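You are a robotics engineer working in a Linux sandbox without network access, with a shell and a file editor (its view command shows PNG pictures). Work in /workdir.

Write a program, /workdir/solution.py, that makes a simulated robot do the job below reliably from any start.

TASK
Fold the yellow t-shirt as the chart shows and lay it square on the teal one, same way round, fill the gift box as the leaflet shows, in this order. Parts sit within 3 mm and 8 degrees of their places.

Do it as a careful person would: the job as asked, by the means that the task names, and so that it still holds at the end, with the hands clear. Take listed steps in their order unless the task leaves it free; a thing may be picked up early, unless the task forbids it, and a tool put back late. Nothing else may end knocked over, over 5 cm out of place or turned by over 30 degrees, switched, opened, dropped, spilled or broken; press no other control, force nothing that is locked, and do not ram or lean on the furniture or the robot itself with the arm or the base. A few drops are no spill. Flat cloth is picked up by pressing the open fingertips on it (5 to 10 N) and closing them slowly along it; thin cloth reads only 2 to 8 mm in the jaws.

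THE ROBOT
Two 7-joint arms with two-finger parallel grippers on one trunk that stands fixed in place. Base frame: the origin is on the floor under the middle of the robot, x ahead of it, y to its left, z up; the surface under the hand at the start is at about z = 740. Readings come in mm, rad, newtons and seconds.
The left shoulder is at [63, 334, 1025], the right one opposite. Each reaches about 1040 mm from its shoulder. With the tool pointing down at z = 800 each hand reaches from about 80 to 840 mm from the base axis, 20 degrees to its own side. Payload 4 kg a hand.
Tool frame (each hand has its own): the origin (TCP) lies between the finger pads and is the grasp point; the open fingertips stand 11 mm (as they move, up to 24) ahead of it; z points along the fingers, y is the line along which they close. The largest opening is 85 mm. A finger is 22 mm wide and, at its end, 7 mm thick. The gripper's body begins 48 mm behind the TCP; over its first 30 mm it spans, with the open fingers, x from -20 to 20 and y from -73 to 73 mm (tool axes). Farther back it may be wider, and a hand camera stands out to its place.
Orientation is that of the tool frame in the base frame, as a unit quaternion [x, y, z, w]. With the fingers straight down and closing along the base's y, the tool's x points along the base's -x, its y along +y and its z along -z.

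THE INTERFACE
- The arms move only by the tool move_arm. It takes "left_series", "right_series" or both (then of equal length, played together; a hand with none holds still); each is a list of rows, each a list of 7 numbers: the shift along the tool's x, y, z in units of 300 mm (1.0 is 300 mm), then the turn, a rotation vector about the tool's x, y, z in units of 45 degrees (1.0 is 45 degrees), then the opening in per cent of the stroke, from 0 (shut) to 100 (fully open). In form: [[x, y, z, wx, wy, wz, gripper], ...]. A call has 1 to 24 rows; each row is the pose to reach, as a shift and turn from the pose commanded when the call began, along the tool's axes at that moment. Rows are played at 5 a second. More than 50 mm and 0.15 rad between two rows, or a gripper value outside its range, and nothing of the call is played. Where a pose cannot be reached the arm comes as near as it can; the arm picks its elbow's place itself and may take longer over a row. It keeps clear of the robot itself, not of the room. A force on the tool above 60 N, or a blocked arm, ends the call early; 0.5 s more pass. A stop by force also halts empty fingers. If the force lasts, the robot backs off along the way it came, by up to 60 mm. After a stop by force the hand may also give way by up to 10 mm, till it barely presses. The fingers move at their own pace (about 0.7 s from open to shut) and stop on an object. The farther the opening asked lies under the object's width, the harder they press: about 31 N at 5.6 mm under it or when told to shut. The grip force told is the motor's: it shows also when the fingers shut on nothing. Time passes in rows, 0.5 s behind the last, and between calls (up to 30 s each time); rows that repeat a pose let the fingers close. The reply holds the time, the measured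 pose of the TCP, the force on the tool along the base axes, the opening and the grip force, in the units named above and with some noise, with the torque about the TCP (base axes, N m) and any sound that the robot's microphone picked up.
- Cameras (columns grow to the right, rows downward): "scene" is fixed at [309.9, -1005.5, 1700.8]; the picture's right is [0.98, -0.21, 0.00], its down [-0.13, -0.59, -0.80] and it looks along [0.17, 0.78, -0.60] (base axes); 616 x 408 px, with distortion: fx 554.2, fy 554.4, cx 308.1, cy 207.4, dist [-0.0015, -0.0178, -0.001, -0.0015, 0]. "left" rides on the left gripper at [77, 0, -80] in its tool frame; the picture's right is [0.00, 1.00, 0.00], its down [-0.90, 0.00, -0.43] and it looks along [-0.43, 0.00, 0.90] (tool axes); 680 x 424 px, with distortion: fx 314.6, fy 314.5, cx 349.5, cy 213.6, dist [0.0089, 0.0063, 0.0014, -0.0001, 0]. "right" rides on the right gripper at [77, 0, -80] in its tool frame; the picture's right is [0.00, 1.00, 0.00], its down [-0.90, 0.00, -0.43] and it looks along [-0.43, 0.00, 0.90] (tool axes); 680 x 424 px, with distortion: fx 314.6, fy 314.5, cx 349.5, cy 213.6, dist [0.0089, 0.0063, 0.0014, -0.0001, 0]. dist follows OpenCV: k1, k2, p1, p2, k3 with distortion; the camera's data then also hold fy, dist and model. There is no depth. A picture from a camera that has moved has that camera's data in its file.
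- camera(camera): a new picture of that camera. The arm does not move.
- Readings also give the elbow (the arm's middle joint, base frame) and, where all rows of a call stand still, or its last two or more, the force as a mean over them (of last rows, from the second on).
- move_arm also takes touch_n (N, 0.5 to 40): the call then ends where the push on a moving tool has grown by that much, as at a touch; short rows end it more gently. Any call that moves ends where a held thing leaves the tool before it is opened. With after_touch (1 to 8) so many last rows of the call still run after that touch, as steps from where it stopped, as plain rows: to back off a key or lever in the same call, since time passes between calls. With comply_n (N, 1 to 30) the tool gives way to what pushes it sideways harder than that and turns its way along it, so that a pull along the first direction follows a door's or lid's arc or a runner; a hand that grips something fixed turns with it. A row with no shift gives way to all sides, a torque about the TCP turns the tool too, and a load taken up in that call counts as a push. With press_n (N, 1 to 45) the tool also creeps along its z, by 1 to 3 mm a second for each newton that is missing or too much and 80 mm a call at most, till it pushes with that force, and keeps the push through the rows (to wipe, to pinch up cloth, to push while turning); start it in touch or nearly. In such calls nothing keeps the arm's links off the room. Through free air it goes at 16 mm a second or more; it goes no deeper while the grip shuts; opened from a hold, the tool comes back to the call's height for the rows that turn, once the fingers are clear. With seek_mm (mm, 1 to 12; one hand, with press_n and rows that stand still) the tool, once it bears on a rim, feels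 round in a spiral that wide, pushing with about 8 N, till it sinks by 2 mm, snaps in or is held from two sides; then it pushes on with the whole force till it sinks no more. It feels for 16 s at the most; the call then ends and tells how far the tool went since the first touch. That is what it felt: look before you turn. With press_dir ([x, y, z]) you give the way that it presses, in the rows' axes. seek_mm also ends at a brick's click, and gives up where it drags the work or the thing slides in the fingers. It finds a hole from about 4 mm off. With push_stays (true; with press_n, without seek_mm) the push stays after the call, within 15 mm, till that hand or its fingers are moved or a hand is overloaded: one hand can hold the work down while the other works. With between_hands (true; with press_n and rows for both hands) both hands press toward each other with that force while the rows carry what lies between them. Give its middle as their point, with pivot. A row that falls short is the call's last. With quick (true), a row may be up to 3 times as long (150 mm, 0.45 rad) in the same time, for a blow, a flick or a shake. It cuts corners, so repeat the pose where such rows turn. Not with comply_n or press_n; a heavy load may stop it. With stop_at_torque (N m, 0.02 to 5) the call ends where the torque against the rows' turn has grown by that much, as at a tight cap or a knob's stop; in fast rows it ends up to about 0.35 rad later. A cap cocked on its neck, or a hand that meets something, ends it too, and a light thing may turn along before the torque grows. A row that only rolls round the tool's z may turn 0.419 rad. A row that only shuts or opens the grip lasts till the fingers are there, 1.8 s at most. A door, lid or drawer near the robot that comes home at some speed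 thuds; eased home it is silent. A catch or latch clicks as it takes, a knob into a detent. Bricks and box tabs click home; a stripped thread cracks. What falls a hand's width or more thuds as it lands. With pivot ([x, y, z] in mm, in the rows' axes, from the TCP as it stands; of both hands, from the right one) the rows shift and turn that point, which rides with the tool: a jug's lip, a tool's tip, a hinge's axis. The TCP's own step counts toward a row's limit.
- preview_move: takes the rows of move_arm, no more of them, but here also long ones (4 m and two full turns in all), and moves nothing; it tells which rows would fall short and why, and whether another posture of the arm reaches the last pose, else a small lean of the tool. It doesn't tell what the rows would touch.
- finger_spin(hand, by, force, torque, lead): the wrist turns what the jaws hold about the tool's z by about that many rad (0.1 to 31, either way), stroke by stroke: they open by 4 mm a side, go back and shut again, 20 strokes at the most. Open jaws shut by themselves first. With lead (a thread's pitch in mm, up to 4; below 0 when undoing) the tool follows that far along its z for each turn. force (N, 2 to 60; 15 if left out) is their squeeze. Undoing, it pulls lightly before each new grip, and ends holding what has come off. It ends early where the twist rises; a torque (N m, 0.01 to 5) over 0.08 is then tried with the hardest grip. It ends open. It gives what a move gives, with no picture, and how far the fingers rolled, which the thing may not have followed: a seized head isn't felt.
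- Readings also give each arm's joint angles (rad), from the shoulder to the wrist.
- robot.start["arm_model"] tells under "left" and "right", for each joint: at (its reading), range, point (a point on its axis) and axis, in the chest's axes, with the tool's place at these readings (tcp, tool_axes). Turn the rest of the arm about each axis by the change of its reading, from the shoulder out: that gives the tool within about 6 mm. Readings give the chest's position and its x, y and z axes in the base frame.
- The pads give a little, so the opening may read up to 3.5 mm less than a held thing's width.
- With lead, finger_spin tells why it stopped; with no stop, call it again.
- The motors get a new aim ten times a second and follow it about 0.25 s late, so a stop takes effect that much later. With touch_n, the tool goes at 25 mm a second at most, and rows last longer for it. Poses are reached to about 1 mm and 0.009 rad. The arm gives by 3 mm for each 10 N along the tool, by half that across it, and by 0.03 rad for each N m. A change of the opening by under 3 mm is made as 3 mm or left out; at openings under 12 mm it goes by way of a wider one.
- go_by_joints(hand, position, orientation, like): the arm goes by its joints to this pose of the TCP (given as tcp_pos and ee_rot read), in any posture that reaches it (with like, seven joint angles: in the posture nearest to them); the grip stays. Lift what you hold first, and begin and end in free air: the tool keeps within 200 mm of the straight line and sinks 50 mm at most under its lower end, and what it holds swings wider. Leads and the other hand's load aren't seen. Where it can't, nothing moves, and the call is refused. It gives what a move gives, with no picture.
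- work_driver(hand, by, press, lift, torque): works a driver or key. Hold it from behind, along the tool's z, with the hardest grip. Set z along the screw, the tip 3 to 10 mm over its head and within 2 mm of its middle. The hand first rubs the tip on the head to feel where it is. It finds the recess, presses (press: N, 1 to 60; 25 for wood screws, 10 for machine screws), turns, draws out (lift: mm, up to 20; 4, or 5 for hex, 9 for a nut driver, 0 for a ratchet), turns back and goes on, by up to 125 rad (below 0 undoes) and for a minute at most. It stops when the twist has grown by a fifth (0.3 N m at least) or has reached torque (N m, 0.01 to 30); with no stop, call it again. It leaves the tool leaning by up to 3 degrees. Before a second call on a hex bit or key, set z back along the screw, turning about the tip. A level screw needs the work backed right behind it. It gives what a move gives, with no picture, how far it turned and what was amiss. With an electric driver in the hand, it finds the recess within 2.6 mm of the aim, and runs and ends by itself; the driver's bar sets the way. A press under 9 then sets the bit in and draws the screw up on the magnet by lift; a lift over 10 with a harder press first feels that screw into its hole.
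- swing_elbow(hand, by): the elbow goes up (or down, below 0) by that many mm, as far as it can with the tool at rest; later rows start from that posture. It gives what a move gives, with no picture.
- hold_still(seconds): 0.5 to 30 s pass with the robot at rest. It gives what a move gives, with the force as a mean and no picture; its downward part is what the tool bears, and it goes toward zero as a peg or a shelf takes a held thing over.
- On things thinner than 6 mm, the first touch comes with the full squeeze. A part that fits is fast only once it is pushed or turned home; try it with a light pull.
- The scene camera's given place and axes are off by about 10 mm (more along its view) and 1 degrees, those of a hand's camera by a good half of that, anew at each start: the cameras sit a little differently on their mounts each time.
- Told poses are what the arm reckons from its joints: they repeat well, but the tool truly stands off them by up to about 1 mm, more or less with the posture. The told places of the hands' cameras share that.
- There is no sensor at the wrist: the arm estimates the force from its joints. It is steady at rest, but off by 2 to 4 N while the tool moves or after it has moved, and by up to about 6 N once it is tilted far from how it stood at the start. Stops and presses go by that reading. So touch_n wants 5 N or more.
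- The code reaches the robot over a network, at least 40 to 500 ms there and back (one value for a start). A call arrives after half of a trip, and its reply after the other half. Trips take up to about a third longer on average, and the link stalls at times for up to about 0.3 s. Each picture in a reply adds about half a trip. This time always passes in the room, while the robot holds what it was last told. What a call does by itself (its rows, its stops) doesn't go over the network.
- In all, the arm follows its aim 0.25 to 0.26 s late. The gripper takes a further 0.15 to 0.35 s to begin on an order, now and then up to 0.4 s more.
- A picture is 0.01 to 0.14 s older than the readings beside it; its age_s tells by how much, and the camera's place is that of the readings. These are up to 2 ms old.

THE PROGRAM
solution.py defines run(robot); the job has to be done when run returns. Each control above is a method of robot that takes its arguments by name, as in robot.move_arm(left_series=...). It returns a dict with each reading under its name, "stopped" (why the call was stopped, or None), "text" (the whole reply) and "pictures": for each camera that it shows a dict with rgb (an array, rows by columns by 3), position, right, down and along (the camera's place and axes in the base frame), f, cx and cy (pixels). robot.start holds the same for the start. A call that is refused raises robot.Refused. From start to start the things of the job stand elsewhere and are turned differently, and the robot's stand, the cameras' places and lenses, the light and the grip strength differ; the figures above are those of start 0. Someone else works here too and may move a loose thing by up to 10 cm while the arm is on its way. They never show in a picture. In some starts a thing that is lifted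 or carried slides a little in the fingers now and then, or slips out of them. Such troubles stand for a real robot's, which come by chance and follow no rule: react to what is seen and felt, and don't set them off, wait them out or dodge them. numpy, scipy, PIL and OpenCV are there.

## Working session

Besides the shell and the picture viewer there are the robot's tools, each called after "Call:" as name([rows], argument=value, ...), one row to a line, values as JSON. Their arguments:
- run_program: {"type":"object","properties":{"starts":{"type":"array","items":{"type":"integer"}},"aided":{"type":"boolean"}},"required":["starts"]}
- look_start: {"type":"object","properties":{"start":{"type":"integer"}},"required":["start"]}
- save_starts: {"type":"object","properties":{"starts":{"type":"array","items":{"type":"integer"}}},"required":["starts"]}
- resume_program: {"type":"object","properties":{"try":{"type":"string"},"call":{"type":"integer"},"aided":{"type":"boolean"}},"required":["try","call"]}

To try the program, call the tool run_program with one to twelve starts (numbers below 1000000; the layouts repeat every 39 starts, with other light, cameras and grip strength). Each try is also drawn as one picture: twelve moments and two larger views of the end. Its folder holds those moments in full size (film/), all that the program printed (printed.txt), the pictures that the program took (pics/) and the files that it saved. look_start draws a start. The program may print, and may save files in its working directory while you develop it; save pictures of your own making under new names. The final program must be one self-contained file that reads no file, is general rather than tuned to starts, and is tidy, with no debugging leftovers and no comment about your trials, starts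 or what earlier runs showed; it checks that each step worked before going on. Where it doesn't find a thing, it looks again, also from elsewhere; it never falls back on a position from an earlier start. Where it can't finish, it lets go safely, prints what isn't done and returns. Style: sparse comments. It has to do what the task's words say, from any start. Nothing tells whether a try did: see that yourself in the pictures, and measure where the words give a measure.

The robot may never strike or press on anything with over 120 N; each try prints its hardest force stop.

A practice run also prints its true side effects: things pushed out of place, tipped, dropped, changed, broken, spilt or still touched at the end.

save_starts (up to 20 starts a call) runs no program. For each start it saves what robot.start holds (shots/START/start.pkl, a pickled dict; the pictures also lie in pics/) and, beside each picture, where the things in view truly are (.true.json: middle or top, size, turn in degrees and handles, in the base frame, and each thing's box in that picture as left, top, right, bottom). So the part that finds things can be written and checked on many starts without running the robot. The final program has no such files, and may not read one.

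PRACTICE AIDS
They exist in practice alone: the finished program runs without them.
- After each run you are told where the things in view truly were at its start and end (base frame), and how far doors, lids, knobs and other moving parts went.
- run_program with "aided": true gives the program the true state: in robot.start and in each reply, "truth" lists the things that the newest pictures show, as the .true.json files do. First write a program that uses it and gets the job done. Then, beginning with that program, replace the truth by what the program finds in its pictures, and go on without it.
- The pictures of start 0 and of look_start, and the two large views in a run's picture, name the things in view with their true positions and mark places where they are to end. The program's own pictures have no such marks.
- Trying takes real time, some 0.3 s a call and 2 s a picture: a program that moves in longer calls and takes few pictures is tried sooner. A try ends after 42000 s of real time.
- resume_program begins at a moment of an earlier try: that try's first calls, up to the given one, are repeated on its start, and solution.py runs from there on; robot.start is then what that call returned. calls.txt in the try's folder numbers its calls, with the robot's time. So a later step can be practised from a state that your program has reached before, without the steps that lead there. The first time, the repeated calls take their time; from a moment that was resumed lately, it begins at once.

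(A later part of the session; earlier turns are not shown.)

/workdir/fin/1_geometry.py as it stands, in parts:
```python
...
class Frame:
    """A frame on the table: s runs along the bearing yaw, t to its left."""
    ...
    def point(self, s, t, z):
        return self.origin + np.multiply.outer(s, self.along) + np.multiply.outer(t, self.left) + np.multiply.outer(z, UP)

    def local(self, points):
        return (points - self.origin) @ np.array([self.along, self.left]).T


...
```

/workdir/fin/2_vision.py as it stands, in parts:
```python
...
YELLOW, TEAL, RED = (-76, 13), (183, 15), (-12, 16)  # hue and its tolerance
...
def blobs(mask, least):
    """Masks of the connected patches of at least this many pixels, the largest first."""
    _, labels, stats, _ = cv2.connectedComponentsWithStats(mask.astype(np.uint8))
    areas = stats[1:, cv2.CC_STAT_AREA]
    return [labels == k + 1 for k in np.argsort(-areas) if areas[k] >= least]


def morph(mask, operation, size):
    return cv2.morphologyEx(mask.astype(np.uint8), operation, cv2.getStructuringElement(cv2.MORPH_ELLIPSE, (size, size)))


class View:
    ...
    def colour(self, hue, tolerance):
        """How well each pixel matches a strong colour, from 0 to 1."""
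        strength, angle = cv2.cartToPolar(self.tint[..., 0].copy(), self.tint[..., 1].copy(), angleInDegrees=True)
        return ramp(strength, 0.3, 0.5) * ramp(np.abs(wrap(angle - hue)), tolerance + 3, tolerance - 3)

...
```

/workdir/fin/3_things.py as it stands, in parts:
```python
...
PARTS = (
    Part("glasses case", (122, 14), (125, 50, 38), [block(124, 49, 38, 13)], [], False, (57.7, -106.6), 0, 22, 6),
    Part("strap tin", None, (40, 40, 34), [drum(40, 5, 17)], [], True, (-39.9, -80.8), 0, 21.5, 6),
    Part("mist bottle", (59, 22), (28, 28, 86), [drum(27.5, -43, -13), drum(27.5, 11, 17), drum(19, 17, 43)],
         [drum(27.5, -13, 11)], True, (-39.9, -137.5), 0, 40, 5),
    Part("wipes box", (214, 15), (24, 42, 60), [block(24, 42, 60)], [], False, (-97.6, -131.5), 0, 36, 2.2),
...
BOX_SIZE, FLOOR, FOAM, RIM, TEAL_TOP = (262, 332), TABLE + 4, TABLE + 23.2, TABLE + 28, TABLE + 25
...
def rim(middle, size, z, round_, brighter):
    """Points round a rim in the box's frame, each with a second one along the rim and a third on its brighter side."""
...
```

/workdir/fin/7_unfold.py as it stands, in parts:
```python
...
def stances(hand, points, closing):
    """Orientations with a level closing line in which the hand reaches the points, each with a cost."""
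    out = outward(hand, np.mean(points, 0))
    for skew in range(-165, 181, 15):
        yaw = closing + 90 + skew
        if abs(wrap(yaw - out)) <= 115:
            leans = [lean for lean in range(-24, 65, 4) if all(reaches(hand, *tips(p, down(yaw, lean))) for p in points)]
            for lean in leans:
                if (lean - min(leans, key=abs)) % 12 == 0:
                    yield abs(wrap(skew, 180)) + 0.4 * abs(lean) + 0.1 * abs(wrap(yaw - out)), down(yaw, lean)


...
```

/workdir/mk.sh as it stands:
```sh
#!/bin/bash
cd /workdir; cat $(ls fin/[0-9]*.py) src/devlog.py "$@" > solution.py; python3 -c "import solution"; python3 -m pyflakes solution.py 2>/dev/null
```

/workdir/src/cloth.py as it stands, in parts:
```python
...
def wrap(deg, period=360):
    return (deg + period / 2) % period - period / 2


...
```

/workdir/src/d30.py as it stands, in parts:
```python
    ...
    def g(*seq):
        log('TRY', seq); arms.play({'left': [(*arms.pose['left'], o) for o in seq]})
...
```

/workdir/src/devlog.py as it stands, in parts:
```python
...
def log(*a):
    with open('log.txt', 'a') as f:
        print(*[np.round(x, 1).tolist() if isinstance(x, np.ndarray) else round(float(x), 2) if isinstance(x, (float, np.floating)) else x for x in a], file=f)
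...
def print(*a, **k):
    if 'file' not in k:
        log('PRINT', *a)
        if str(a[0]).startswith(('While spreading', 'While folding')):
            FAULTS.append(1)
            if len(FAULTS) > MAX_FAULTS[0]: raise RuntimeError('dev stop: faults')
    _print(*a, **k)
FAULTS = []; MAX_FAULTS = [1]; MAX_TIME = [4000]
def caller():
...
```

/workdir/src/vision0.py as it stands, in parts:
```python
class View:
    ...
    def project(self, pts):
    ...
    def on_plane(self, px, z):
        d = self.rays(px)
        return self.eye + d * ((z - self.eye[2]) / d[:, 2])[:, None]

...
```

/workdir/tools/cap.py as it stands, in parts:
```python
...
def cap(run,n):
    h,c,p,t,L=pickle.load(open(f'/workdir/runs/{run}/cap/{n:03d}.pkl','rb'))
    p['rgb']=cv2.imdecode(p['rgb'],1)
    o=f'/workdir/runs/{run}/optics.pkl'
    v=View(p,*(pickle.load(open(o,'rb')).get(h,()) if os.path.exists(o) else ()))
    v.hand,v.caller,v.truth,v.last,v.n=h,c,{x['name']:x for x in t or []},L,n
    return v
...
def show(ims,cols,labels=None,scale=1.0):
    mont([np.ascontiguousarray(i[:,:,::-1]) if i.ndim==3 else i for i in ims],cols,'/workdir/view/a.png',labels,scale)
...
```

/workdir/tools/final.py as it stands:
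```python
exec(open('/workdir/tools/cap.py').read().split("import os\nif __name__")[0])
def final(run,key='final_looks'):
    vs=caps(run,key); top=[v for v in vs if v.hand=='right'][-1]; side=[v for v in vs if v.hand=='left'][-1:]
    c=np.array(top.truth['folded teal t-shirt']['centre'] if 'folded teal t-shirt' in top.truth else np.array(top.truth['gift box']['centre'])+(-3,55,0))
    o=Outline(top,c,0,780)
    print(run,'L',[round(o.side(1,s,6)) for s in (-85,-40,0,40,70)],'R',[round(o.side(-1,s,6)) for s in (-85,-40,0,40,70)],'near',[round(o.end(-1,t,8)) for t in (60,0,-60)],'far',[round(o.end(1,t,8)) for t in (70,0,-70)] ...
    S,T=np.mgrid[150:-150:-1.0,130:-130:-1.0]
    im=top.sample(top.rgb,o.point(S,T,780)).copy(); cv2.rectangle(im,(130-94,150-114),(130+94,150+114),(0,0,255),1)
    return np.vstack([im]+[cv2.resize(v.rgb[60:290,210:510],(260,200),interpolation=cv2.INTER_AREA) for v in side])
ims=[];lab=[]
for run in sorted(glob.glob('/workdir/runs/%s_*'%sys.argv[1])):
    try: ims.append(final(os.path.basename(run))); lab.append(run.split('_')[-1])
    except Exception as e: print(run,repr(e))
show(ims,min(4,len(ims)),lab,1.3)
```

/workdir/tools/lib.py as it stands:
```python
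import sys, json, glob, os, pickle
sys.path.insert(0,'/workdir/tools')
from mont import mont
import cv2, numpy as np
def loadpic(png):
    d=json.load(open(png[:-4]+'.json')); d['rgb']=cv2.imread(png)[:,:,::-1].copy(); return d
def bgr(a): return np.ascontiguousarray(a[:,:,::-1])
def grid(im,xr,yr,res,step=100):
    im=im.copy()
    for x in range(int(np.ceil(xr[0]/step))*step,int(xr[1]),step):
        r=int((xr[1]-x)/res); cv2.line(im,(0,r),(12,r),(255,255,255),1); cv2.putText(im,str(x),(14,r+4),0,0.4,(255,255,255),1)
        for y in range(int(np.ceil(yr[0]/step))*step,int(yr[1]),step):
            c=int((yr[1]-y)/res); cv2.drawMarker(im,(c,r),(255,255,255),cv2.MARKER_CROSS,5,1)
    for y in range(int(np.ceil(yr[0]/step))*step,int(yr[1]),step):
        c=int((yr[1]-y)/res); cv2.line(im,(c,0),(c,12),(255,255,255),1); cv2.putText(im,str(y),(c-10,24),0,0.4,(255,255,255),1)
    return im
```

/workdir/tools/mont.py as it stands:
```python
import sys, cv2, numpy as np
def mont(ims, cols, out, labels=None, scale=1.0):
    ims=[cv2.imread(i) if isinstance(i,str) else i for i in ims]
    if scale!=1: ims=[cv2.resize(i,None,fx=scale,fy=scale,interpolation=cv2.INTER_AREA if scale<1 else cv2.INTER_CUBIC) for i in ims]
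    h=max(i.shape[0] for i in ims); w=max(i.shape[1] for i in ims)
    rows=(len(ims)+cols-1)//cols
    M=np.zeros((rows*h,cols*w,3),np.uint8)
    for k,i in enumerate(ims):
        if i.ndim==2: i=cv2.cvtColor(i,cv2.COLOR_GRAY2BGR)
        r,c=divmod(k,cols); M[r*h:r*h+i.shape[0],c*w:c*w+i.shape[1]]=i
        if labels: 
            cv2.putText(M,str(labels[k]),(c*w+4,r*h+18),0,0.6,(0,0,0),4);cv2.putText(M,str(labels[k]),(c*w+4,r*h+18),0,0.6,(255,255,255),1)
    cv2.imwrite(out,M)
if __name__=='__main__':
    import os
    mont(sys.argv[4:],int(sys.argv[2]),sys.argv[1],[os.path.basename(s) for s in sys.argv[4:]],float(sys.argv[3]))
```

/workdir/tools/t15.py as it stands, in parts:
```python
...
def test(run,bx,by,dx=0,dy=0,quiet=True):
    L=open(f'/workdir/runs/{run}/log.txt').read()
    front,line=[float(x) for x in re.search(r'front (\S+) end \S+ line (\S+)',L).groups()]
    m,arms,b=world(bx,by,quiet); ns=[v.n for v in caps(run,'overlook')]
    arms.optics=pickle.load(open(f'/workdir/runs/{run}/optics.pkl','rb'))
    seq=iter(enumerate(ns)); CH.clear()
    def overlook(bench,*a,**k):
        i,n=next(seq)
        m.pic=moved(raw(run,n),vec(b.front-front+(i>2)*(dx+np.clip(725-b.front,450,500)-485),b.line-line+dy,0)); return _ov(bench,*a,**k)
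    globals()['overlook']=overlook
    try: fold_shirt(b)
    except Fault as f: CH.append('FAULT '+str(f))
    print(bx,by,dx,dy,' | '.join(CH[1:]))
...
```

```bash
cd /workdir; python3 - <<'E'
s=open('fin/7_unfold.py').read()
s=s.replace("abs(wrap(skew, 180)) + 0.4 * abs(lean) + 0.1","abs(wrap(skew, 180)) + 0.4 * abs(lean) + 2 * max(lean - 48, 0) + 0.1")
open('fin/7_unfold.py','w').write(s)
E
python3 tools/t15.py 2>&1 | cut -d'|' -f1,2,4; sed -i 's/MAX_FAULTS = \[1\]/MAX_FAULTS = [2]/' src/devlog.py; ./mk.sh src/devfull.py
```

```text
670 -380 0 0 l-61/0 r58/0 | l0/0 r44/44 | l89/24 r29/12 
670 -380 15 15 l-57/0 r62/0 | l0/24 r29/48 | l89/24 r29/12 
670 -230 0 0 l-61/0 r58/0 | l0/12 r59/44 | l104/12 r29/24 
670 -230 15 15 l-57/0 r62/4 | l0/12 r59/48 | l104/12 r29/28 
670 -30 0 0 l-61/0 r58/4 | l0/24 r59/52 | l104/12 r29/36 
670 -30 15 15 l-57/0 r62/16 | l0/12 r59/56 | l104/12 r29/40 
720 -230 0 0 l-61/0 r58/0 | l0/12 r59/48 | l104/12 r29/28 
720 -230 15 15 l-57/0 r62/12 | l0/24 r44/52 | l104/12 r29/32 
720 -80 0 0 l-61/0 r58/8 | l0/24 r59/44 | l104/12 r29/32 
720 -80 15 15 l-57/0 r62/16 | l0/12 r59/44 | l104/12 r29/36 
720 -30 0 0 l-61/0 r58/12 | l0/12 r59/56 | l104/12 r29/40 
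720 -30 15 15 l-57/0 r62/24 | l0/12 r59/56 | l104/12 r29/44 
770 -280 0 0 l-61/0 r58/4 | l0/28 r44/44 | l104/12 r29/28 
770 -280 15 15 l-57/0 r62/16 | l0/20 r44/44 | l104/12 r29/28 
770 -80 0 0 l-61/0 r58/16 | l0/24 r59/44 | l104/12 r29/36 
770 -80 15 15 l-57/0 r62/24 | l0/16 r59/48 | l104/16 r29/40 
```

Call:
run_program(starts=[29,62,41,46,48,74], aided=true)

```text
start 29: the program ran to its end; ended at 1391 s after 685 calls; force stops 0; side effects: none; picture: runs/033_start29/film.png
truly, at the start (base frame, mm): yellow t-shirt middle [695.0, 474.0, 761.0], its own corners (two of the hem, then the upper outer ends) [[660.0, 463.0, 751.0], [685.0, 475.0, 741.0], [726.0, 428.0, 741.0], [608.0, 519.0, 741.0]], the middle of its top edge [721.0, 527.0, 743.0], 22% lying open; small glasses case middle [542.0, 71.0, 759.0], turned 2.0 degrees; strap tin middle [495.0, -226.0, 757.0], turned 71.0 degrees; lens mist bottle middle [533.0, -100.0, 783.0], turned 115.0 degrees; sun stick middle [453.0, 13.0, 771.0], turned -19.0 degrees; wipes box middle [535.0, 233.0, 770.0], turned 14.0 degrees; gift box middle [720.0, -30.0, 754.0], turned -90.0 degrees; folded teal t-shirt middle [717.0, 25.0, 754.0], turned -90.0 degrees; blue cloth middle [666.0, -292.0, 762.0], its own corners [[679.0, -345.0, 740.0], [778.0, -297.0, 740.0], [721.0, -346.0, 771.0], [630.0, -225.0, 740.0]], 20% lying open
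truly, at the end (base frame, mm): yellow t-shirt middle [708.0, 28.0, 780.0], its own corners (two of the hem, then the upper outer ends) [[795.0, 55.0, 771.0], [785.0, -16.0, 771.0], [738.0, -4.0, 779.0], [756.0, 52.0, 779.0]], the middle of its top edge [822.0, 50.0, 766.0], 27% lying open; small glasses case middle [784.0, -136.0, 773.0], turned -90.0 degrees; strap tin middle [682.0, -111.0, 763.0], turned 58.0 degrees; lens mist bottle middle [682.0, -168.0, 789.0], turned 89.0 degrees; sun stick middle [623.0, -106.0, 777.0], turned 30.0 degrees; wipes box middle [623.0, -162.0, 776.0], turned 90.0 degrees
While clearing the table: the wipes box could not be gripped
While clearing the table: the wipes box could not be gripped
While clearing the table: the wipes box could not be gripped
While clearing the table: the wipes box could not be gripped
While clearing the table: the wipes box could not be gripped
While clearing the table: the wipes box could not be gripped
While clearing the table: the wipes box could not be gripped
While clearing the table: the wipes box could not be gripped
While clearing the table: the wipes box could not be gripped
While clearing the table: the wipes box could not be gripped
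While clearing the table: the wipes box could not be gripped
Done.

start 62: the program ran to its end; ended at 701 s after 413 calls; force stops 0; side effects: none; picture: runs/033_start62/film.png
truly, at the start (base frame, mm): yellow t-shirt middle [669.0, 393.0, 761.0], its own corners (two of the hem, then the upper outer ends) [[633.0, 396.0, 750.0], [660.0, 398.0, 741.0], [682.0, 339.0, 741.0], [604.0, 466.0, 741.0]], the middle of its top edge [713.0, 433.0, 743.0], 23% lying open; small glasses case middle [502.0, -89.0, 759.0], turned 27.0 degrees; strap tin middle [489.0, 77.0, 757.0], turned 13.0 degrees; lens mist bottle middle [565.0, -292.0, 783.0], turned -86.0 degrees; sun stick middle [480.0, -221.0, 771.0], turned 31.0 degrees; wipes box middle [758.0, 152.0, 770.0], turned -126.0 degrees; gift box middle [770.0, -80.0, 754.0], turned -90.0 degrees
truly, at the end (base frame, mm): yellow t-shirt middle [747.0, -28.0, 783.0], its own corners (two of the hem, then the upper outer ends) [[826.0, -8.0, 769.0], [845.0, -72.0, 771.0], [765.0, -63.0, 785.0], [757.0, 54.0, 775.0]], the middle of its top edge [863.0, -35.0, 766.0], 24% lying open; small glasses case middle [831.0, -187.0, 765.0], turned -90.0 degrees; strap tin middle [733.0, -160.0, 763.0], turned -29.0 degrees; lens mist bottle middle [733.0, -218.0, 789.0], turned -90.0 degrees; sun stick middle [675.0, -155.0, 777.0], turned 106.0 degrees; wipes box middle [675.0, -212.0, 776.0], turned -90.0 degrees
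While filling the box: the box was not found
While filling the box: the box was not found
While filling the box: the box was not found
While filling the box: the box was not found
While filling the box: the box was not found
While filling the box: the box was not found
Done.

start 41: the program ran to its end; ended at 609 s after 317 calls; force stops 0; side effects: none; picture: runs/033_start41/film.png
truly, at the start (base frame, mm): yellow t-shirt middle [731.0, 236.0, 761.0], its own corners (two of the hem, then the upper outer ends) [[695.0, 240.0, 750.0], [723.0, 241.0, 741.0], [742.0, 181.0, 741.0], [669.0, 311.0, 741.0]], the middle of its top edge [777.0, 274.0, 743.0], 23% lying open; small glasses case middle [494.0, -164.0, 759.0], turned -18.0 degrees; strap tin middle [552.0, 64.0, 757.0], turned -144.0 degrees; lens mist bottle middle [430.0, -275.0, 783.0], turned 72.0 degrees; sun stick middle [549.0, -311.0, 771.0], turned -114.0 degrees; wipes box middle [662.0, 58.0, 770.0], turned 83.0 degrees
truly, at the end (base frame, mm): yellow t-shirt middle [751.0, -123.0, 781.0], its own corners (two of the hem, then the upper outer ends) [[856.0, -80.0, 773.0], [840.0, -161.0, 769.0], [780.0, -179.0, 784.0], [758.0, -126.0, 771.0]], the middle of its top edge [864.0, -108.0, 772.0], 25% lying open; small glasses case middle [829.0, -286.0, 765.0], turned -90.0 degrees; strap tin middle [732.0, -261.0, 763.0], turned 178.0 degrees; lens mist bottle middle [731.0, -318.0, 789.0], turned 63.0 degrees; sun stick middle [673.0, -255.0, 777.0], turned -26.0 degrees; wipes box middle [672.0, -311.0, 776.0], turned 90.0 degrees; blue cloth middle [716.0, -442.0, 762.0], its own corners [[729.0, -495.0, 740.0], [828.0, -447.0, 740.0], [771.0, -496.0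, 771.0], [680.0, -375.0, 740.0]], 20% lying open
While filling the box: the strap tin is not where it was seen
Done.

start 46: the program ran to its end; ended at 659 s after 318 calls; force stops 0; side effects: none; picture: runs/033_start46/film.png
truly, at the start (base frame, mm): yellow t-shirt middle [612.0, 252.0, 761.0], its own corners (two of the hem, then the upper outer ends) [[576.0, 258.0, 751.0], [604.0, 258.0, 741.0], [621.0, 197.0, 741.0], [552.0, 330.0, 741.0]], the middle of its top edge [659.0, 290.0, 743.0], 23% lying open; small glasses case middle [425.0, -112.0, 759.0], turned -15.0 degrees; strap tin middle [613.0, 133.0, 757.0], turned -111.0 degrees; lens mist bottle middle [364.0, -246.0, 783.0], turned -5.0 degrees; sun stick middle [289.0, -299.0, 771.0], turned 6.0 degrees; wipes box middle [425.0, 60.0, 770.0], turned -47.0 degrees; folded teal t-shirt middle [667.0, -125.0, 754.0], turned -90.0 degrees; gift box middle [670.0, -180.0, 754.0], turned -90.0 degrees
truly, at the end (base frame, mm): yellow t-shirt middle [653.0, -125.0, 779.0], its own corners (two of the hem, then the upper outer ends) [[739.0, -94.0, 772.0], [736.0, -159.0, 769.0], [689.0, -157.0, 781.0], [702.0, -107.0, 782.0]], the middle of its top edge [775.0, -121.0, 766.0], 27% lying open; small glasses case middle [731.0, -288.0, 765.0], turned -90.0 degrees; strap tin middle [632.0, -262.0, 763.0], turned -142.0 degrees; lens mist bottle middle [631.0, -319.0, 789.0], turned -21.0 degrees; sun stick middle [574.0, -258.0, 777.0], turned 88.0 degrees; wipes box middle [574.0, -315.0, 776.0], turned -90.0 degrees; blue cloth middle [616.0, -442.0, 762.0], its own corners [[629.0, -495.0, 740.0], [728.0, -447.0, 740.0], [671.0, -496.0, 771.0], [580.0, -375.0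, 740.0]], 20% lying open
Done.

start 48: the program ran to its end; ended at 749 s after 388 calls; force stops 0; side effects: none; picture: runs/033_start48/film.png
truly, at the start (base frame, mm): yellow t-shirt middle [613.0, 354.0, 761.0], its own corners (two of the hem, then the upper outer ends) [[578.0, 365.0, 750.0], [606.0, 361.0, 741.0], [613.0, 298.0, 741.0], [566.0, 440.0, 741.0]], the middle of its top edge [665.0, 383.0, 743.0], 23% lying open; small glasses case middle [530.0, -59.0, 759.0], turned 7.0 degrees; strap tin middle [443.0, -146.0, 757.0], turned 14.0 degrees; lens mist bottle middle [339.0, -89.0, 783.0], turned -43.0 degrees; sun stick middle [676.0, 151.0, 771.0], turned -54.0 degrees; wipes box middle [500.0, 85.0, 770.0], turned 8.0 degrees; blue cloth middle [666.0, -342.0, 762.0], its own corners [[679.0, -395.0, 740.0], [778.0, -347.0, 740.0], [721.0, -396.0, 771.0], [630.0, -275.0, 740.0]], 20% lying open; gift box middle [720.0, -80.0, 754.0], turned -90.0 degrees; folded teal t-shirt middle [717.0, -25.0, 754.0], turned -90.0 degrees
truly, at the end (base frame, mm): yellow t-shirt middle [709.0, -28.0, 783.0], its own corners (two of the hem, then the upper outer ends) [[775.0, 15.0, 770.0], [787.0, -78.0, 771.0], [732.0, -69.0, 786.0], [756.0, 20.0, 783.0]], the middle of its top edge [831.0, -50.0, 765.0], 28% lying open; small glasses case middle [778.0, -187.0, 765.0], turned -90.0 degrees; strap tin middle [681.0, -161.0, 763.0], turned -41.0 degrees; lens mist bottle middle [680.0, -218.0, 789.0], turned -82.0 degrees; sun stick middle [622.0, -155.0, 777.0], turned 9.0 degrees; wipes box middle [622.0, -212.0, 776.0], turned -90.0 degrees; blue cloth middle [666.0, -342.0, 762.0], its own corners [[679.0, -395.0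, 740.0], [778.0, -347.0, 740.0], [721.0, -396.0, 771.0], [630.0, -275.0, 740.0]], 20% lying open
Done.

start 74: the program ran to its end; ended at 559 s after 313 calls; force stops 0; side effects: none; picture: runs/033_start74/film.png
truly, at the start (base frame, mm): yellow t-shirt middle [692.0, 185.0, 761.0], its own corners (two of the hem, then the upper outer ends) [[657.0, 185.0, 750.0], [684.0, 190.0, 741.0], [710.0, 132.0, 741.0], [622.0, 254.0, 741.0]], the middle of its top edge [734.0, 229.0, 743.0], 22% lying open; small glasses case middle [432.0, -98.0, 759.0], turned 173.0 degrees; strap tin middle [462.0, -217.0, 757.0], turned 2.0 degrees; lens mist bottle middle [554.0, 11.0, 783.0], turned 62.0 degrees; sun stick middle [402.0, -246.0, 771.0], turned 160.0 degrees; wipes box middle [460.0, -315.0, 770.0], turned -124.0 degrees; gift box middle [670.0, -280.0, 754.0], turned -90.0 degrees; folded teal t-shirt middle [667.0, -225.0, 754.0], turned -90.0 degrees; blue cloth middle [616.0, -542.0, 762.0], its own corners [[629.0, -595.0, 740.0], [728.0, -547.0, 740.0], [671.0, -596.0, 771.0], [580.0, -475.0, 740.0]], 20% lying open
truly, at the end (base frame, mm): yellow t-shirt middle [649.0, -222.0, 782.0], its own corners (two of the hem, then the upper outer ends) [[741.0, -181.0, 770.0], [718.0, -254.0, 772.0], [690.0, -271.0, 779.0], [671.0, -219.0, 784.0]], the middle of its top edge [767.0, -207.0, 766.0], 26% lying open; small glasses case middle [729.0, -386.0, 765.0], turned 90.0 degrees; strap tin middle [630.0, -360.0, 763.0], turned -30.0 degrees; lens mist bottle middle [630.0, -417.0, 789.0], turned 27.0 degrees; sun stick middle [572.0, -355.0, 777.0], turned -125.0 degrees; wipes box middle [572.0, -411.0, 776.0], turned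 -90.0 degrees; blue cloth middle [616.0, -542.0, 762.0], its own corners [[629.0, -595.0, 740.0], [728.0, -547.0, 740.0], [671.0, -596.0, 771.0], [580.0, -475.0, 740.0]], 20% lying open
While folding the shirt: the shirt is not in the fingers
Done.
```

```bash
cd /workdir; rm -f view/a.png; sed -i 's/show(ims,min(4,len(ims)),lab,1.3)/show(ims,min(6,len(ims)),lab,1.0)/' tools/final.py; python3 tools/final.py 033; grep -H -E '^END|hang \[|overhang [0-9]' runs/033_*/log.txt | sed 's#runs/033_##; s#/log.txt##' | cut -c1-220
```

```text
033_start29 L [82, 88, 94, 101, 101] R [-78, -79, -83, -81, -77] near [-114, -117, -109] far [99, 103, 104] box [-117.  -86.] [114. 101.]
033_start41 L [86, 89, 96, 102, 93] R [-83, -82, -82, -83, -78] near [-111, -117, -111] far [94, 94, 97] box [-118.  -84.] [110. 102.]
033_start46 L [81, 85, 90, 91, 92] R [-83, -84, -83, -84, -81] near [-113, -116, -109] far [98, 101, 100] box [-117.  -84.] [112.  92.]
033_start48 L [84, 86, 83, 83, 80] R [-83, -85, -93, -101, -100] near [-105, -111, -109] far [115, 111, 106] box [-112. -101.] [130.  86.]
033_start62 L [78, 78, 81, 78, 67] R [-84, -81, -90, -93, -90] near [-113, -119, -116] far [61, 88, 89] box [-119.  -94.] [102.  83.]
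033_start74 L [83, 90, 93, 96, 96] R [-78, -75, -79, -79, -72] near [-112, -116, -108] far [102, 97, 84] box [-116.  -81.] [112.  97.]
start29:   hang [[825, 53, 789], [833, -7, 798], [824, -4, 867], [828, 51, 844], [861, 46, 786]] 1005.0 0.08
start29:END [715.2, 24.3, 0.0] [[109, -73, 10], [93, 103, 1], [-107, 73, 28], [-106, -74, 20]] 803.0 [[77, 29, 6], [68, -40, 6], [20, -28, 14], [39, 27, 14], [105, 25, 1]]
start29:    overhang 10.5
start41:   hang [[863, -85, 784], [854, -155, 792], [874, -186, 866], [864, -128, 902], [888, -112, 797]] 1002.0 0.09
start41:END [764.7, -122.8, 0.0] [[104, -75, 10], [73, 97, 3], [-103, 76, 21], [-101, -81, 24]] 806.0 [[90, 42, 8], [74, -38, 4], [15, -56, 19], [-6, -3, 6], [99, 14, 7]]
start41:    overhang 9.5
start46:   hang [[757, -95, 792], [767, -153, 797], [775, -152, 864], [772, -107, 850], [787, -123, 777]] 1000.0 0.08
start46:END [668.0, -124.6, 0.0] [[101, -77, 6], [90, 92, 5], [-111, 81, 17], [-104, -80, 16]] 804.0 [[69, 31, 7], [66, -33, 4], [18, -30, 16], [31, 18, 17], [104, 4, 1]]
start46:    overhang 11.5
start48:   hang [[818, 16, 795], [818, -60, 793], [820, -60, 860], [839, 29, 846], [850, -30, 778]] 1002.0 0.09
start48:END [716.1, -25.0, 0.0] [[116, 72, 12], [-95, 84, 22], [-98, -79, 28], [99, -103, 1]] 808.0 [[58, 39, 5], [69, -53, 6], [15, -44, 21], [39, 44, 18], [114, -25, 0]]
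start48:    overhang 13.5
start62:   hang [[862, -5, 804], [855, -54, 793], [869, -56, 891], [868, 57, 901], [891, -31, 795]] 1012.0 0.08
start62:END [765.6, -25.7, 0.0] [[97, 59, 5], [-101, 77, 13], [-105, -80, 30], [106, -65, 2]] 813.0 [[58, 17, 4], [77, -47, 6], [-2, -38, 20], [-10, 79, 10], [95, -10, 1]]
start62:    overhang 13.5
start74:   hang [[781, -182, 786], [768, -249, 794], [780, -271, 850], [771, -216, 876], [803, -210, 787]] 1000.0 0.08
start74:END [667.7, -222.5, 0.0] [[95, -74, 1], [90, 94, 7], [-103, 80, 16], [-96, -83, 6]] 810.0 [[73, 40, 5], [50, -31, 7], [22, -48, 14], [2, 2, 19], [99, 14, 1]]
start74:    overhang 11.5
```

View /workdir/view/a.png

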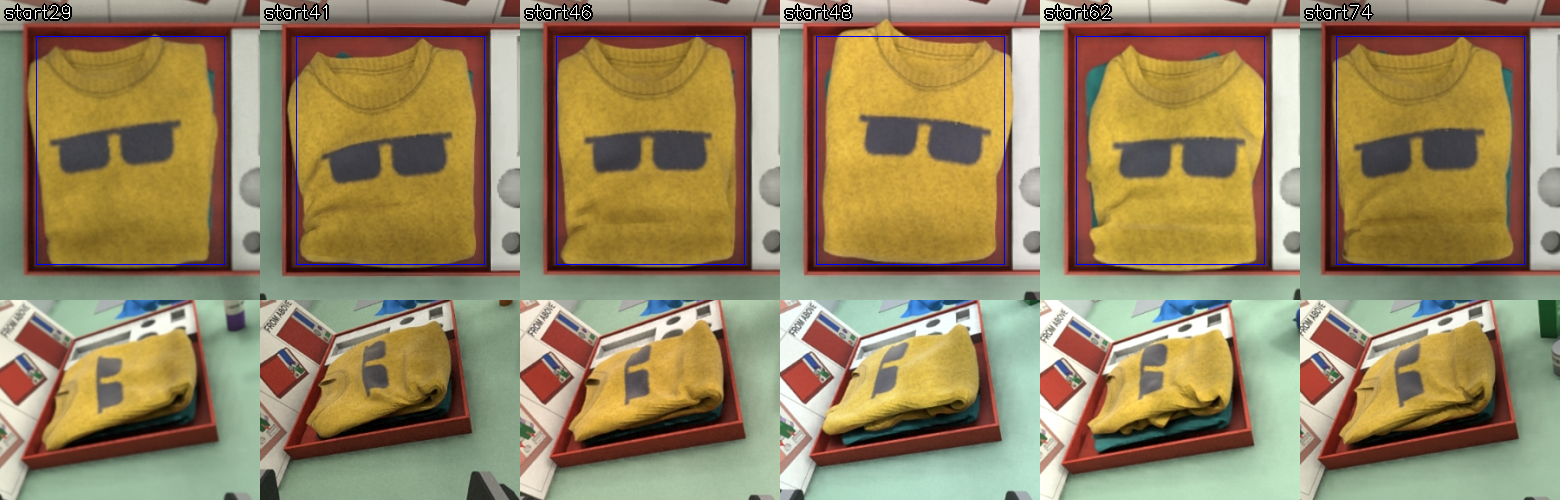

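```bash
cd /workdir; grep -E 'grasp' runs/033_start29/log.txt | grep -E 'w(3|4)[0-9]\.' | sed -E 's/.*\| //; s/\[[^]]*\] F//' | head -12 | tr '\n' ';'; echo; grep -E 'grasp' runs/030_start29/log.txt | grep -E 'w(3|4)[0-9]\.' | sed -E 's/.*\| //; s/\[[^]]*\] F//' | head -8 | tr '\n' ';'; echo; awk '/overhang [0-9]/{f=1} f' runs/033_start29/log.txt | grep -v -E 'came|find_part (strap|mist|wipes|sun)' | head -42 | cut -c1-250
```

```text
l [-1, 0, 1] w41.9 g2 e1341;l [0, -1, 1] w41.9 g2 e1342;l [-1, 0, 2] w41.9 g3 e1342;l [-1, 0, 0] w41.9 g2 e1342;l [0, 0, -1] w41.9 g3 e1342;l [0, -1, 0] w41.9 g3 e1342;l [0, 0, 1] w41.9 g2 e1344;l [-2, 0, -1] w41.9 g3 e1344;l [-2, 0, 0] w41.9 g2 e1345;l [-1, -1, 0] w41.9 g3 e1345;l [-2, -1, 1] w41.9 g2 e1344;l [-2, -1, 0] w41.9 g3 e1345;
l [-2, -2, 1] w41.6 g2 e1341;l [0, -1, 0] w41.9 g3 e1342;l [-1, 0, 0] w41.9 g3 e1386;r [-1, -1, 3] w49.9 g21 e1245;r [-1, -1, 0] w49.9 g20 e1292;
    overhang 10.5
566 t1159 r2891 move travel:572<survey:634 | l [519.6, 184.5, 1276.0] F[-1, 1, 0] w84.8 g0 e1436 | r [520.6, -146.1, 1276.1] F[-2, -1, 1] w85.1 g0 e1433
    find_box [720.1, -30.1, 0.0] 0.25
    find_part glasses case [411.6, -355.3, 759.0] err [0.6, -5.3, 0.0] True 0.89
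    find_part glasses case [413.0, -348.3, 759.0] err [2.0, 1.7, 0.0] True 0.56
569 t1167 r2899 move travel:572<take:785 | l [379.2, 540.1, 1039.8] F[-1, 0, 1] w84.8 g0 e1438
570 t1170 r2901 move hover:704<inspect:718 | r [411.3, -355.7, 879.2] F[0, 0, 2] w85.1 g0 e1434
    find_part glasses case [411.0, -350.0, 759.0] err [0.0, 0.0, 0.0] True 0.97
572 t1173 r2903 move grasp:734<take:792 | r [411.2, -349.8, 822.4] F[-2, -1, 1] w74.2 g0 e1413
573 t1176 r2905 move lower:709<grasp:735 | r [411.4, -350.0, 784.5] F[-2, -1, 1] w74.2 g0 e1391
574 t1178 r2907 move grasp:736<take:792 | r [411.5, -350.0, 785.0] F[-1, -1, 1] w49.9 g20 e1391
575 t1180 r2909 move hover:704<grasp:740 | r [410.7, -349.9, 915.3] F[-2, -1, 0] w49.9 g20 e1441
576 t1183 r2911 move hover:704<sight_box:826 | r [728.6, -206.0, 914.4] F[-1, 0, 0] w49.9 g20 e1304
577 t1184 r2912 move hover:704<sight_box:827 | r [728.2, -206.1, 914.8] F[-1, 0, -1] w49.9 g20 e1304
    fit_box [720.0, -30.9, 0.0] 0.2 129
579 t1187 r2915 move hover:704<sight_box:826 | r [777.8, -137.2, 914.7] F[-1, -1, 0] w49.9 g20 e1230
580 t1189 r2916 move hover:704<sight_box:827 | r [778.3, -137.0, 852.2] F[-1, -1, 0] w49.9 g21 e1218
    fit_box [724.6, -30.3, 0.0] 0.13 82
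582 t1191 r2919 move seat:838<insert:860 | r [782.6, -136.4, 823.1] F[-1, 0, 0] w49.9 g20 e1203
583 t1194 r2927 move lower:709<seat:840 | r [783.5, -136.4, 805.2] F[-2, -1, 1] w49.9 g20 e1198 !! stopped in row 11 (right hand): the force on the tool changed by as much as was asked; the commanded pose now lies on the row's line, as far along as t
584 t1197 r2931 move lower:709<seat:840 | r [781.8, -136.6, 798.8] F[-1, -2, 1] w49.9 g21 e1197 !! stopped in row 7 (right hand): the force on the tool changed by as much as was asked; the commanded pose now lies on the row's line, as far along as th
585 t1199 r2941 move lower:709<seat:840 | r [783.4, -136.5, 798.9] F[-2, -2, 2] w49.9 g20 e1193 !! stopped in row 4 (right hand): the force on the tool changed by as much as was asked; the commanded pose now lies on the row's line, as far along as th
586 t1201 r2943 move let_go:745<insert:865 | r [783.4, -136.6, 798.9] F[-2, -2, 1] w58.2 g0 e1193
587 t1202 r2943 move let_go:747<insert:865 | r [776.7, -136.2, 826.0] F[-2, -2, 0] w58.2 g0 e1212
588 t1204 r2944 move hover:704<let_go:748 | r [776.6, -136.9, 879.5] F[0, -1, 0] w58.2 g0 e1228
    seated True
590 t1206 r2946 move rise:557<survey:631 | r [777.2, -136.7, 914.2] F[-1, -1, -1] w58.2 g0 e1232
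591 t1209 r2948 move travel:572<survey:634 | l [520.5, 185.3, 1276.6] F[-2, 0, 0] w84.8 g0 e1436 | r [520.8, -144.2, 1277.2] F[0, -1, 1] w85.1 g0 e1432
    find_box [722.3, -29.7, 0.0] 0.42
594 t1216 r2955 move travel:572<take:785 | l [379.0, 540.2, 1039.3] F[-2, -1, 0] w84.8 g0 e1438
595 t1220 r2957 move hover:704<inspect:718 | r [495.3, -225.8, 880.0] F[-2, -1, 1] w85.1 g0 e1391
597 t1222 r2959 move grasp:734<take:792 | r [495.2, -225.4, 818.6] F[-2, 0, 0] w64.3 g0 e1367
598 t1224 r2961 move lower:709<grasp:735 | r [494.5, -225.4, 783.8] F[-1, -2, 0] w64.3 g0 e1350
599 t1227 r2962 move grasp:736<take:792 | r [494.5, -225.4, 784.2] F[-2, -2, 0] w39.7 g20 e1350
600 t1228 r2964 move hover:704<grasp:740 | r [494.9, -225.5, 916.0] F[-2, -1, 0] w39.7 g20 e1401
601 t1230 r2965 move hover:704<sight_box:826 | r [633.1, -180.3, 915.0] F[-2, 0, 0] w39.7 g20 e1323
602 t1232 r2966 move hover:704<sight_box:827 | r [632.7, -180.4, 915.2] F[-2, 0, 0] w39.7 g20 e1324
    fit_box [721.1, -30.3, 0.0] 0.33 181
604 t1234 r2969 move hover:704<sight_box:826 | r [680.4, -110.9, 914.2] F[-1, -1, 0] w39.7 g20 e1262
605 t1236 r2970 move hover:704<sight_box:827 | r [680.8, -110.3, 851.6] F[-2, -1, 1] w39.7 g21 e1247
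    fit_box [721.8, -29.9, 0.0] 0.34 104
607 t1238 r2973 move seat:838<insert:860 | r [681.7, -111.4, 822.0] F[-1, -1, 0] w39.7 g19 e1235
```

```bash
cd /workdir; cat > tools/seats.py <<'E'
import re,sys,glob
for f in sorted(sum([glob.glob('/workdir/runs/%s_*/log.txt'%a) for a in sys.argv[1:]],[])):
    L=open(f).read().split('\n'); out=[]; z0=w=g=None; fits=[]; zs=[]
    for l in L:
        m=re.search(r'move (\w+):\d+<(\w+).*?\| [rl] \[(\S+), (\S+), (\S+)\] F\[.*?\] w(\S+) g(\S+)',l)
        if 'fit_box [' in l:
            k=re.search(r'\[(\S+), (\S+), \S+\] (\S+) (\d+)',l); fits.append('%s,%s(%s)'%(k[1][1:],k[2][-4:],k[4]))
        if not m: continue
        if m[1]=='grasp' and float(m[7])>0: z0,w,g=float(m[5]),m[6],m[7]; fits=[]; zs=[]
        if m[2]=='seat' or (m[1]=='seat' and zs): zs.append('%.0f'%(float(m[5])-z0-6))
        if m[1]=='let_go' and zs: out.append('w%s g%s %s z%s'%(w[:2],g,' '.join(fits),'>'.join(zs))); zs=[]
    print(f.split('/')[-2],' | '.join(out))
E
python3 tools/seats.py 030 033; grep -n -B12 -m1 'box was not found' runs/033_start62/log.txt | cut -c1-150
```

```text
030_start0 w50 g30 18.2,29.8(138) 18.8,29.6(138) z-0 | w39 g23 17.9,29.4(170) 19.2,29.0(95) z13>-0 | w27 g20 18.5,29.2(114) 19.1,29.4(95) z0 | w41 g8 18.2,29.4(90) 18.9,28.7(94) z14>0 | w22 g20 19.1,29.5(117) 19.3,29.0(101) z-0
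030_start12 w49 g21 70.4,81.6(115) 70.3,81.0(148) z0 | w39 g17 70.2,81.4(184) 70.2,80.9(109) z0 | w28 g17 70.1,81.8(129) 70.6,81.5(116) z0 | w41 g4 69.8,81.6(89) 70.4,81.4(105) z-0 | w21 g17 70.1,81.8(110) 70.2,81.2(93) z-0
030_start23 
030_start29 
033_start29 w49 g20 20.0,30.9(129) 24.6,30.3(82) z14>8>8 | w39 g20 21.1,30.3(181) 21.8,29.9(104) z-0 | w28 g19 20.7,30.8(129) 21.7,30.3(93) z0 | w41 g3 20.2,30.1(90) 21.0,30.2(97) z0>-2>-2>-2 | w21 g20 21.1,30.3(117) 21.2,29.8(88) z0
033_start41 w49 g19 69.1,79.8(122) 69.7,79.4(85) z-0 | w39 g19 69.4,79.4(190) 70.0,79.3(105) z13>-0 | w27 g19 69.8,79.8(132) 70.5,79.6(128) z-0 | w41 g4 69.1,79.3(85) 69.9,79.5(116) z-0 | w21 g19 69.2,79.5(114) 69.3,78.9(99) z0
033_start46 w50 g30 70.1,80.5(115) 70.4,80.2(115) z19>5>5 | w39 g22 70.6,80.6(189) 70.9,80.0(113) z0 | w28 g25 70.6,80.8(130) 71.0,80.3(123) z-0 | w41 g9 69.9,80.4(89) 70.6,80.4(107) z15>15>14>-6 | w22 g22 72.3,81.8(109) 72.3,81.1(99) z16>16>16>0
033_start48 w50 g25 19.6,80.8(127) 20.0,80.4(111) z14>0 | w39 g20 20.0,80.5(193) 20.8,80.2(123) z-0 | w27 g20 19.8,80.8(130) 20.4,80.7(122) z0 | w41 g6 19.4,80.7(86) 20.2,80.6(118) z0 | w21 g20 19.9,80.5(123) 19.7,80.1(100) z0
033_start62 w50 g24 69.9,81.3(104) 70.2,80.8(68) z13>0 | w39 g20 70.6,80.9(170) 71.3,79.9(118) z14>14>14>-0 | w28 g20 71.5,80.8(127) 72.9,80.2(93) z0 | w41 g6 71.1,80.6(91) 71.5,80.1(86) z0 | w22 g20 71.2,80.3(110) 71.6,79.4(102) z-0
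033_start74 w50 g25 70.6,78.8(124) 70.5,78.6(132) z0 | w39 g21 70.5,79.0(181) 70.5,78.9(111) z0 | w27 g20 70.1,79.0(148) 70.5,78.9(123) z0 | w41 g6 70.2,79.0(103) 70.5,79.0(106) z0 | w22 g20 70.4,80.2(114) 70.2,79.3(96) z0
377-    find_box None
378-262 t499 r2853 move travel:572<survey:634 | l [520.4, 285.8, 1276.6] F[1, 1, -1] w85.1 g0 e1442 | r [520.5, -66.5, 1276.3] F[0, 1, 2] w85.1 g0 e14
379-263 t503 r2855 go_b home:564<travel:577 | l [520.9, 284.1, 1275.8] F[2, 0, -1] w85.1 g0 e1442
380-264 t503 r2856 came survey:635<fill_box:874 left
381-265 t503 r2857 came survey:635<fill_box:874 right
382-    find_box None
383-    find_box None
384-266 t505 r2858 move travel:572<survey:634 | l [435.9, 134.5, 1271.4] F[2, 2, 0] w85.1 g0 e1445 | r [436.6, -195.5, 1272.2] F[0, 1, 1] w85.1 g0 e14
385-267 t505 r2859 came survey:635<fill_box:874 left
386-268 t505 r2860 came survey:635<fill_box:874 right
387-    find_box None
388-    find_box None
389:PRINT While filling the box: the box was not found
```

```bash
cd /workdir; cat > tools/t16.py <<'E'
exec(open('/workdir/tools/cap.py').read().split("import os\nif __name__")[0])
ims=[]
v=cap('033_start62',265); m=v.colour(*RED)>0.5; im=v.rgb.copy(); im[m]=(0,0,255); ims+=[v.rgb[:250,150:550],im[:250,150:550]]
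print(pickle.load(open('/workdir/runs/033_start62/optics.pkl','rb')))
known=Frame((770,-80),0)
for red in blobs(morph(m,cv2.MORPH_CLOSE,3),40)[:6]:
    w=v.on_plane(np.argwhere(red)[:,::-1],RIM); print(len(w),known.local(w).min(0),known.local(w).max(0))
v=cap('033_start29',581); im=v.rgb.copy()
for box,c in ((Frame((720,-30.5),0.1),(0,255,0)),):
    rims=np.concatenate([rim(p.pocket,p.size,FOAM-2,p.round,1) for p in PARTS]+[rim((0,-106.6),(251.5,108.4),FOAM,False,-1)])
    for u in v.project(box.point(*rims[:,0].T)): cv2.circle(im,tuple(int(x) for x in u.clip(-999,999)),1,c,-1)
ims=[cv2.resize(i,(680,424)) for i in ims]+[im,cap('033_start29',578).rgb]
show(ims,2)
E
rm -f view/a.png; python3 tools/t16.py
```

```text
{'left': (array([-0. ,  0. ,  0. ,  2.8, -7.6,  1. ]), array([-0., -0.])), 'right': (array([-0. ,  0. , -0. ,  5.8, -1.7,  2.1]), array([-0.1, -0. ]))}
6245 [-131.3 -165.4] [158.7 164.5]
```

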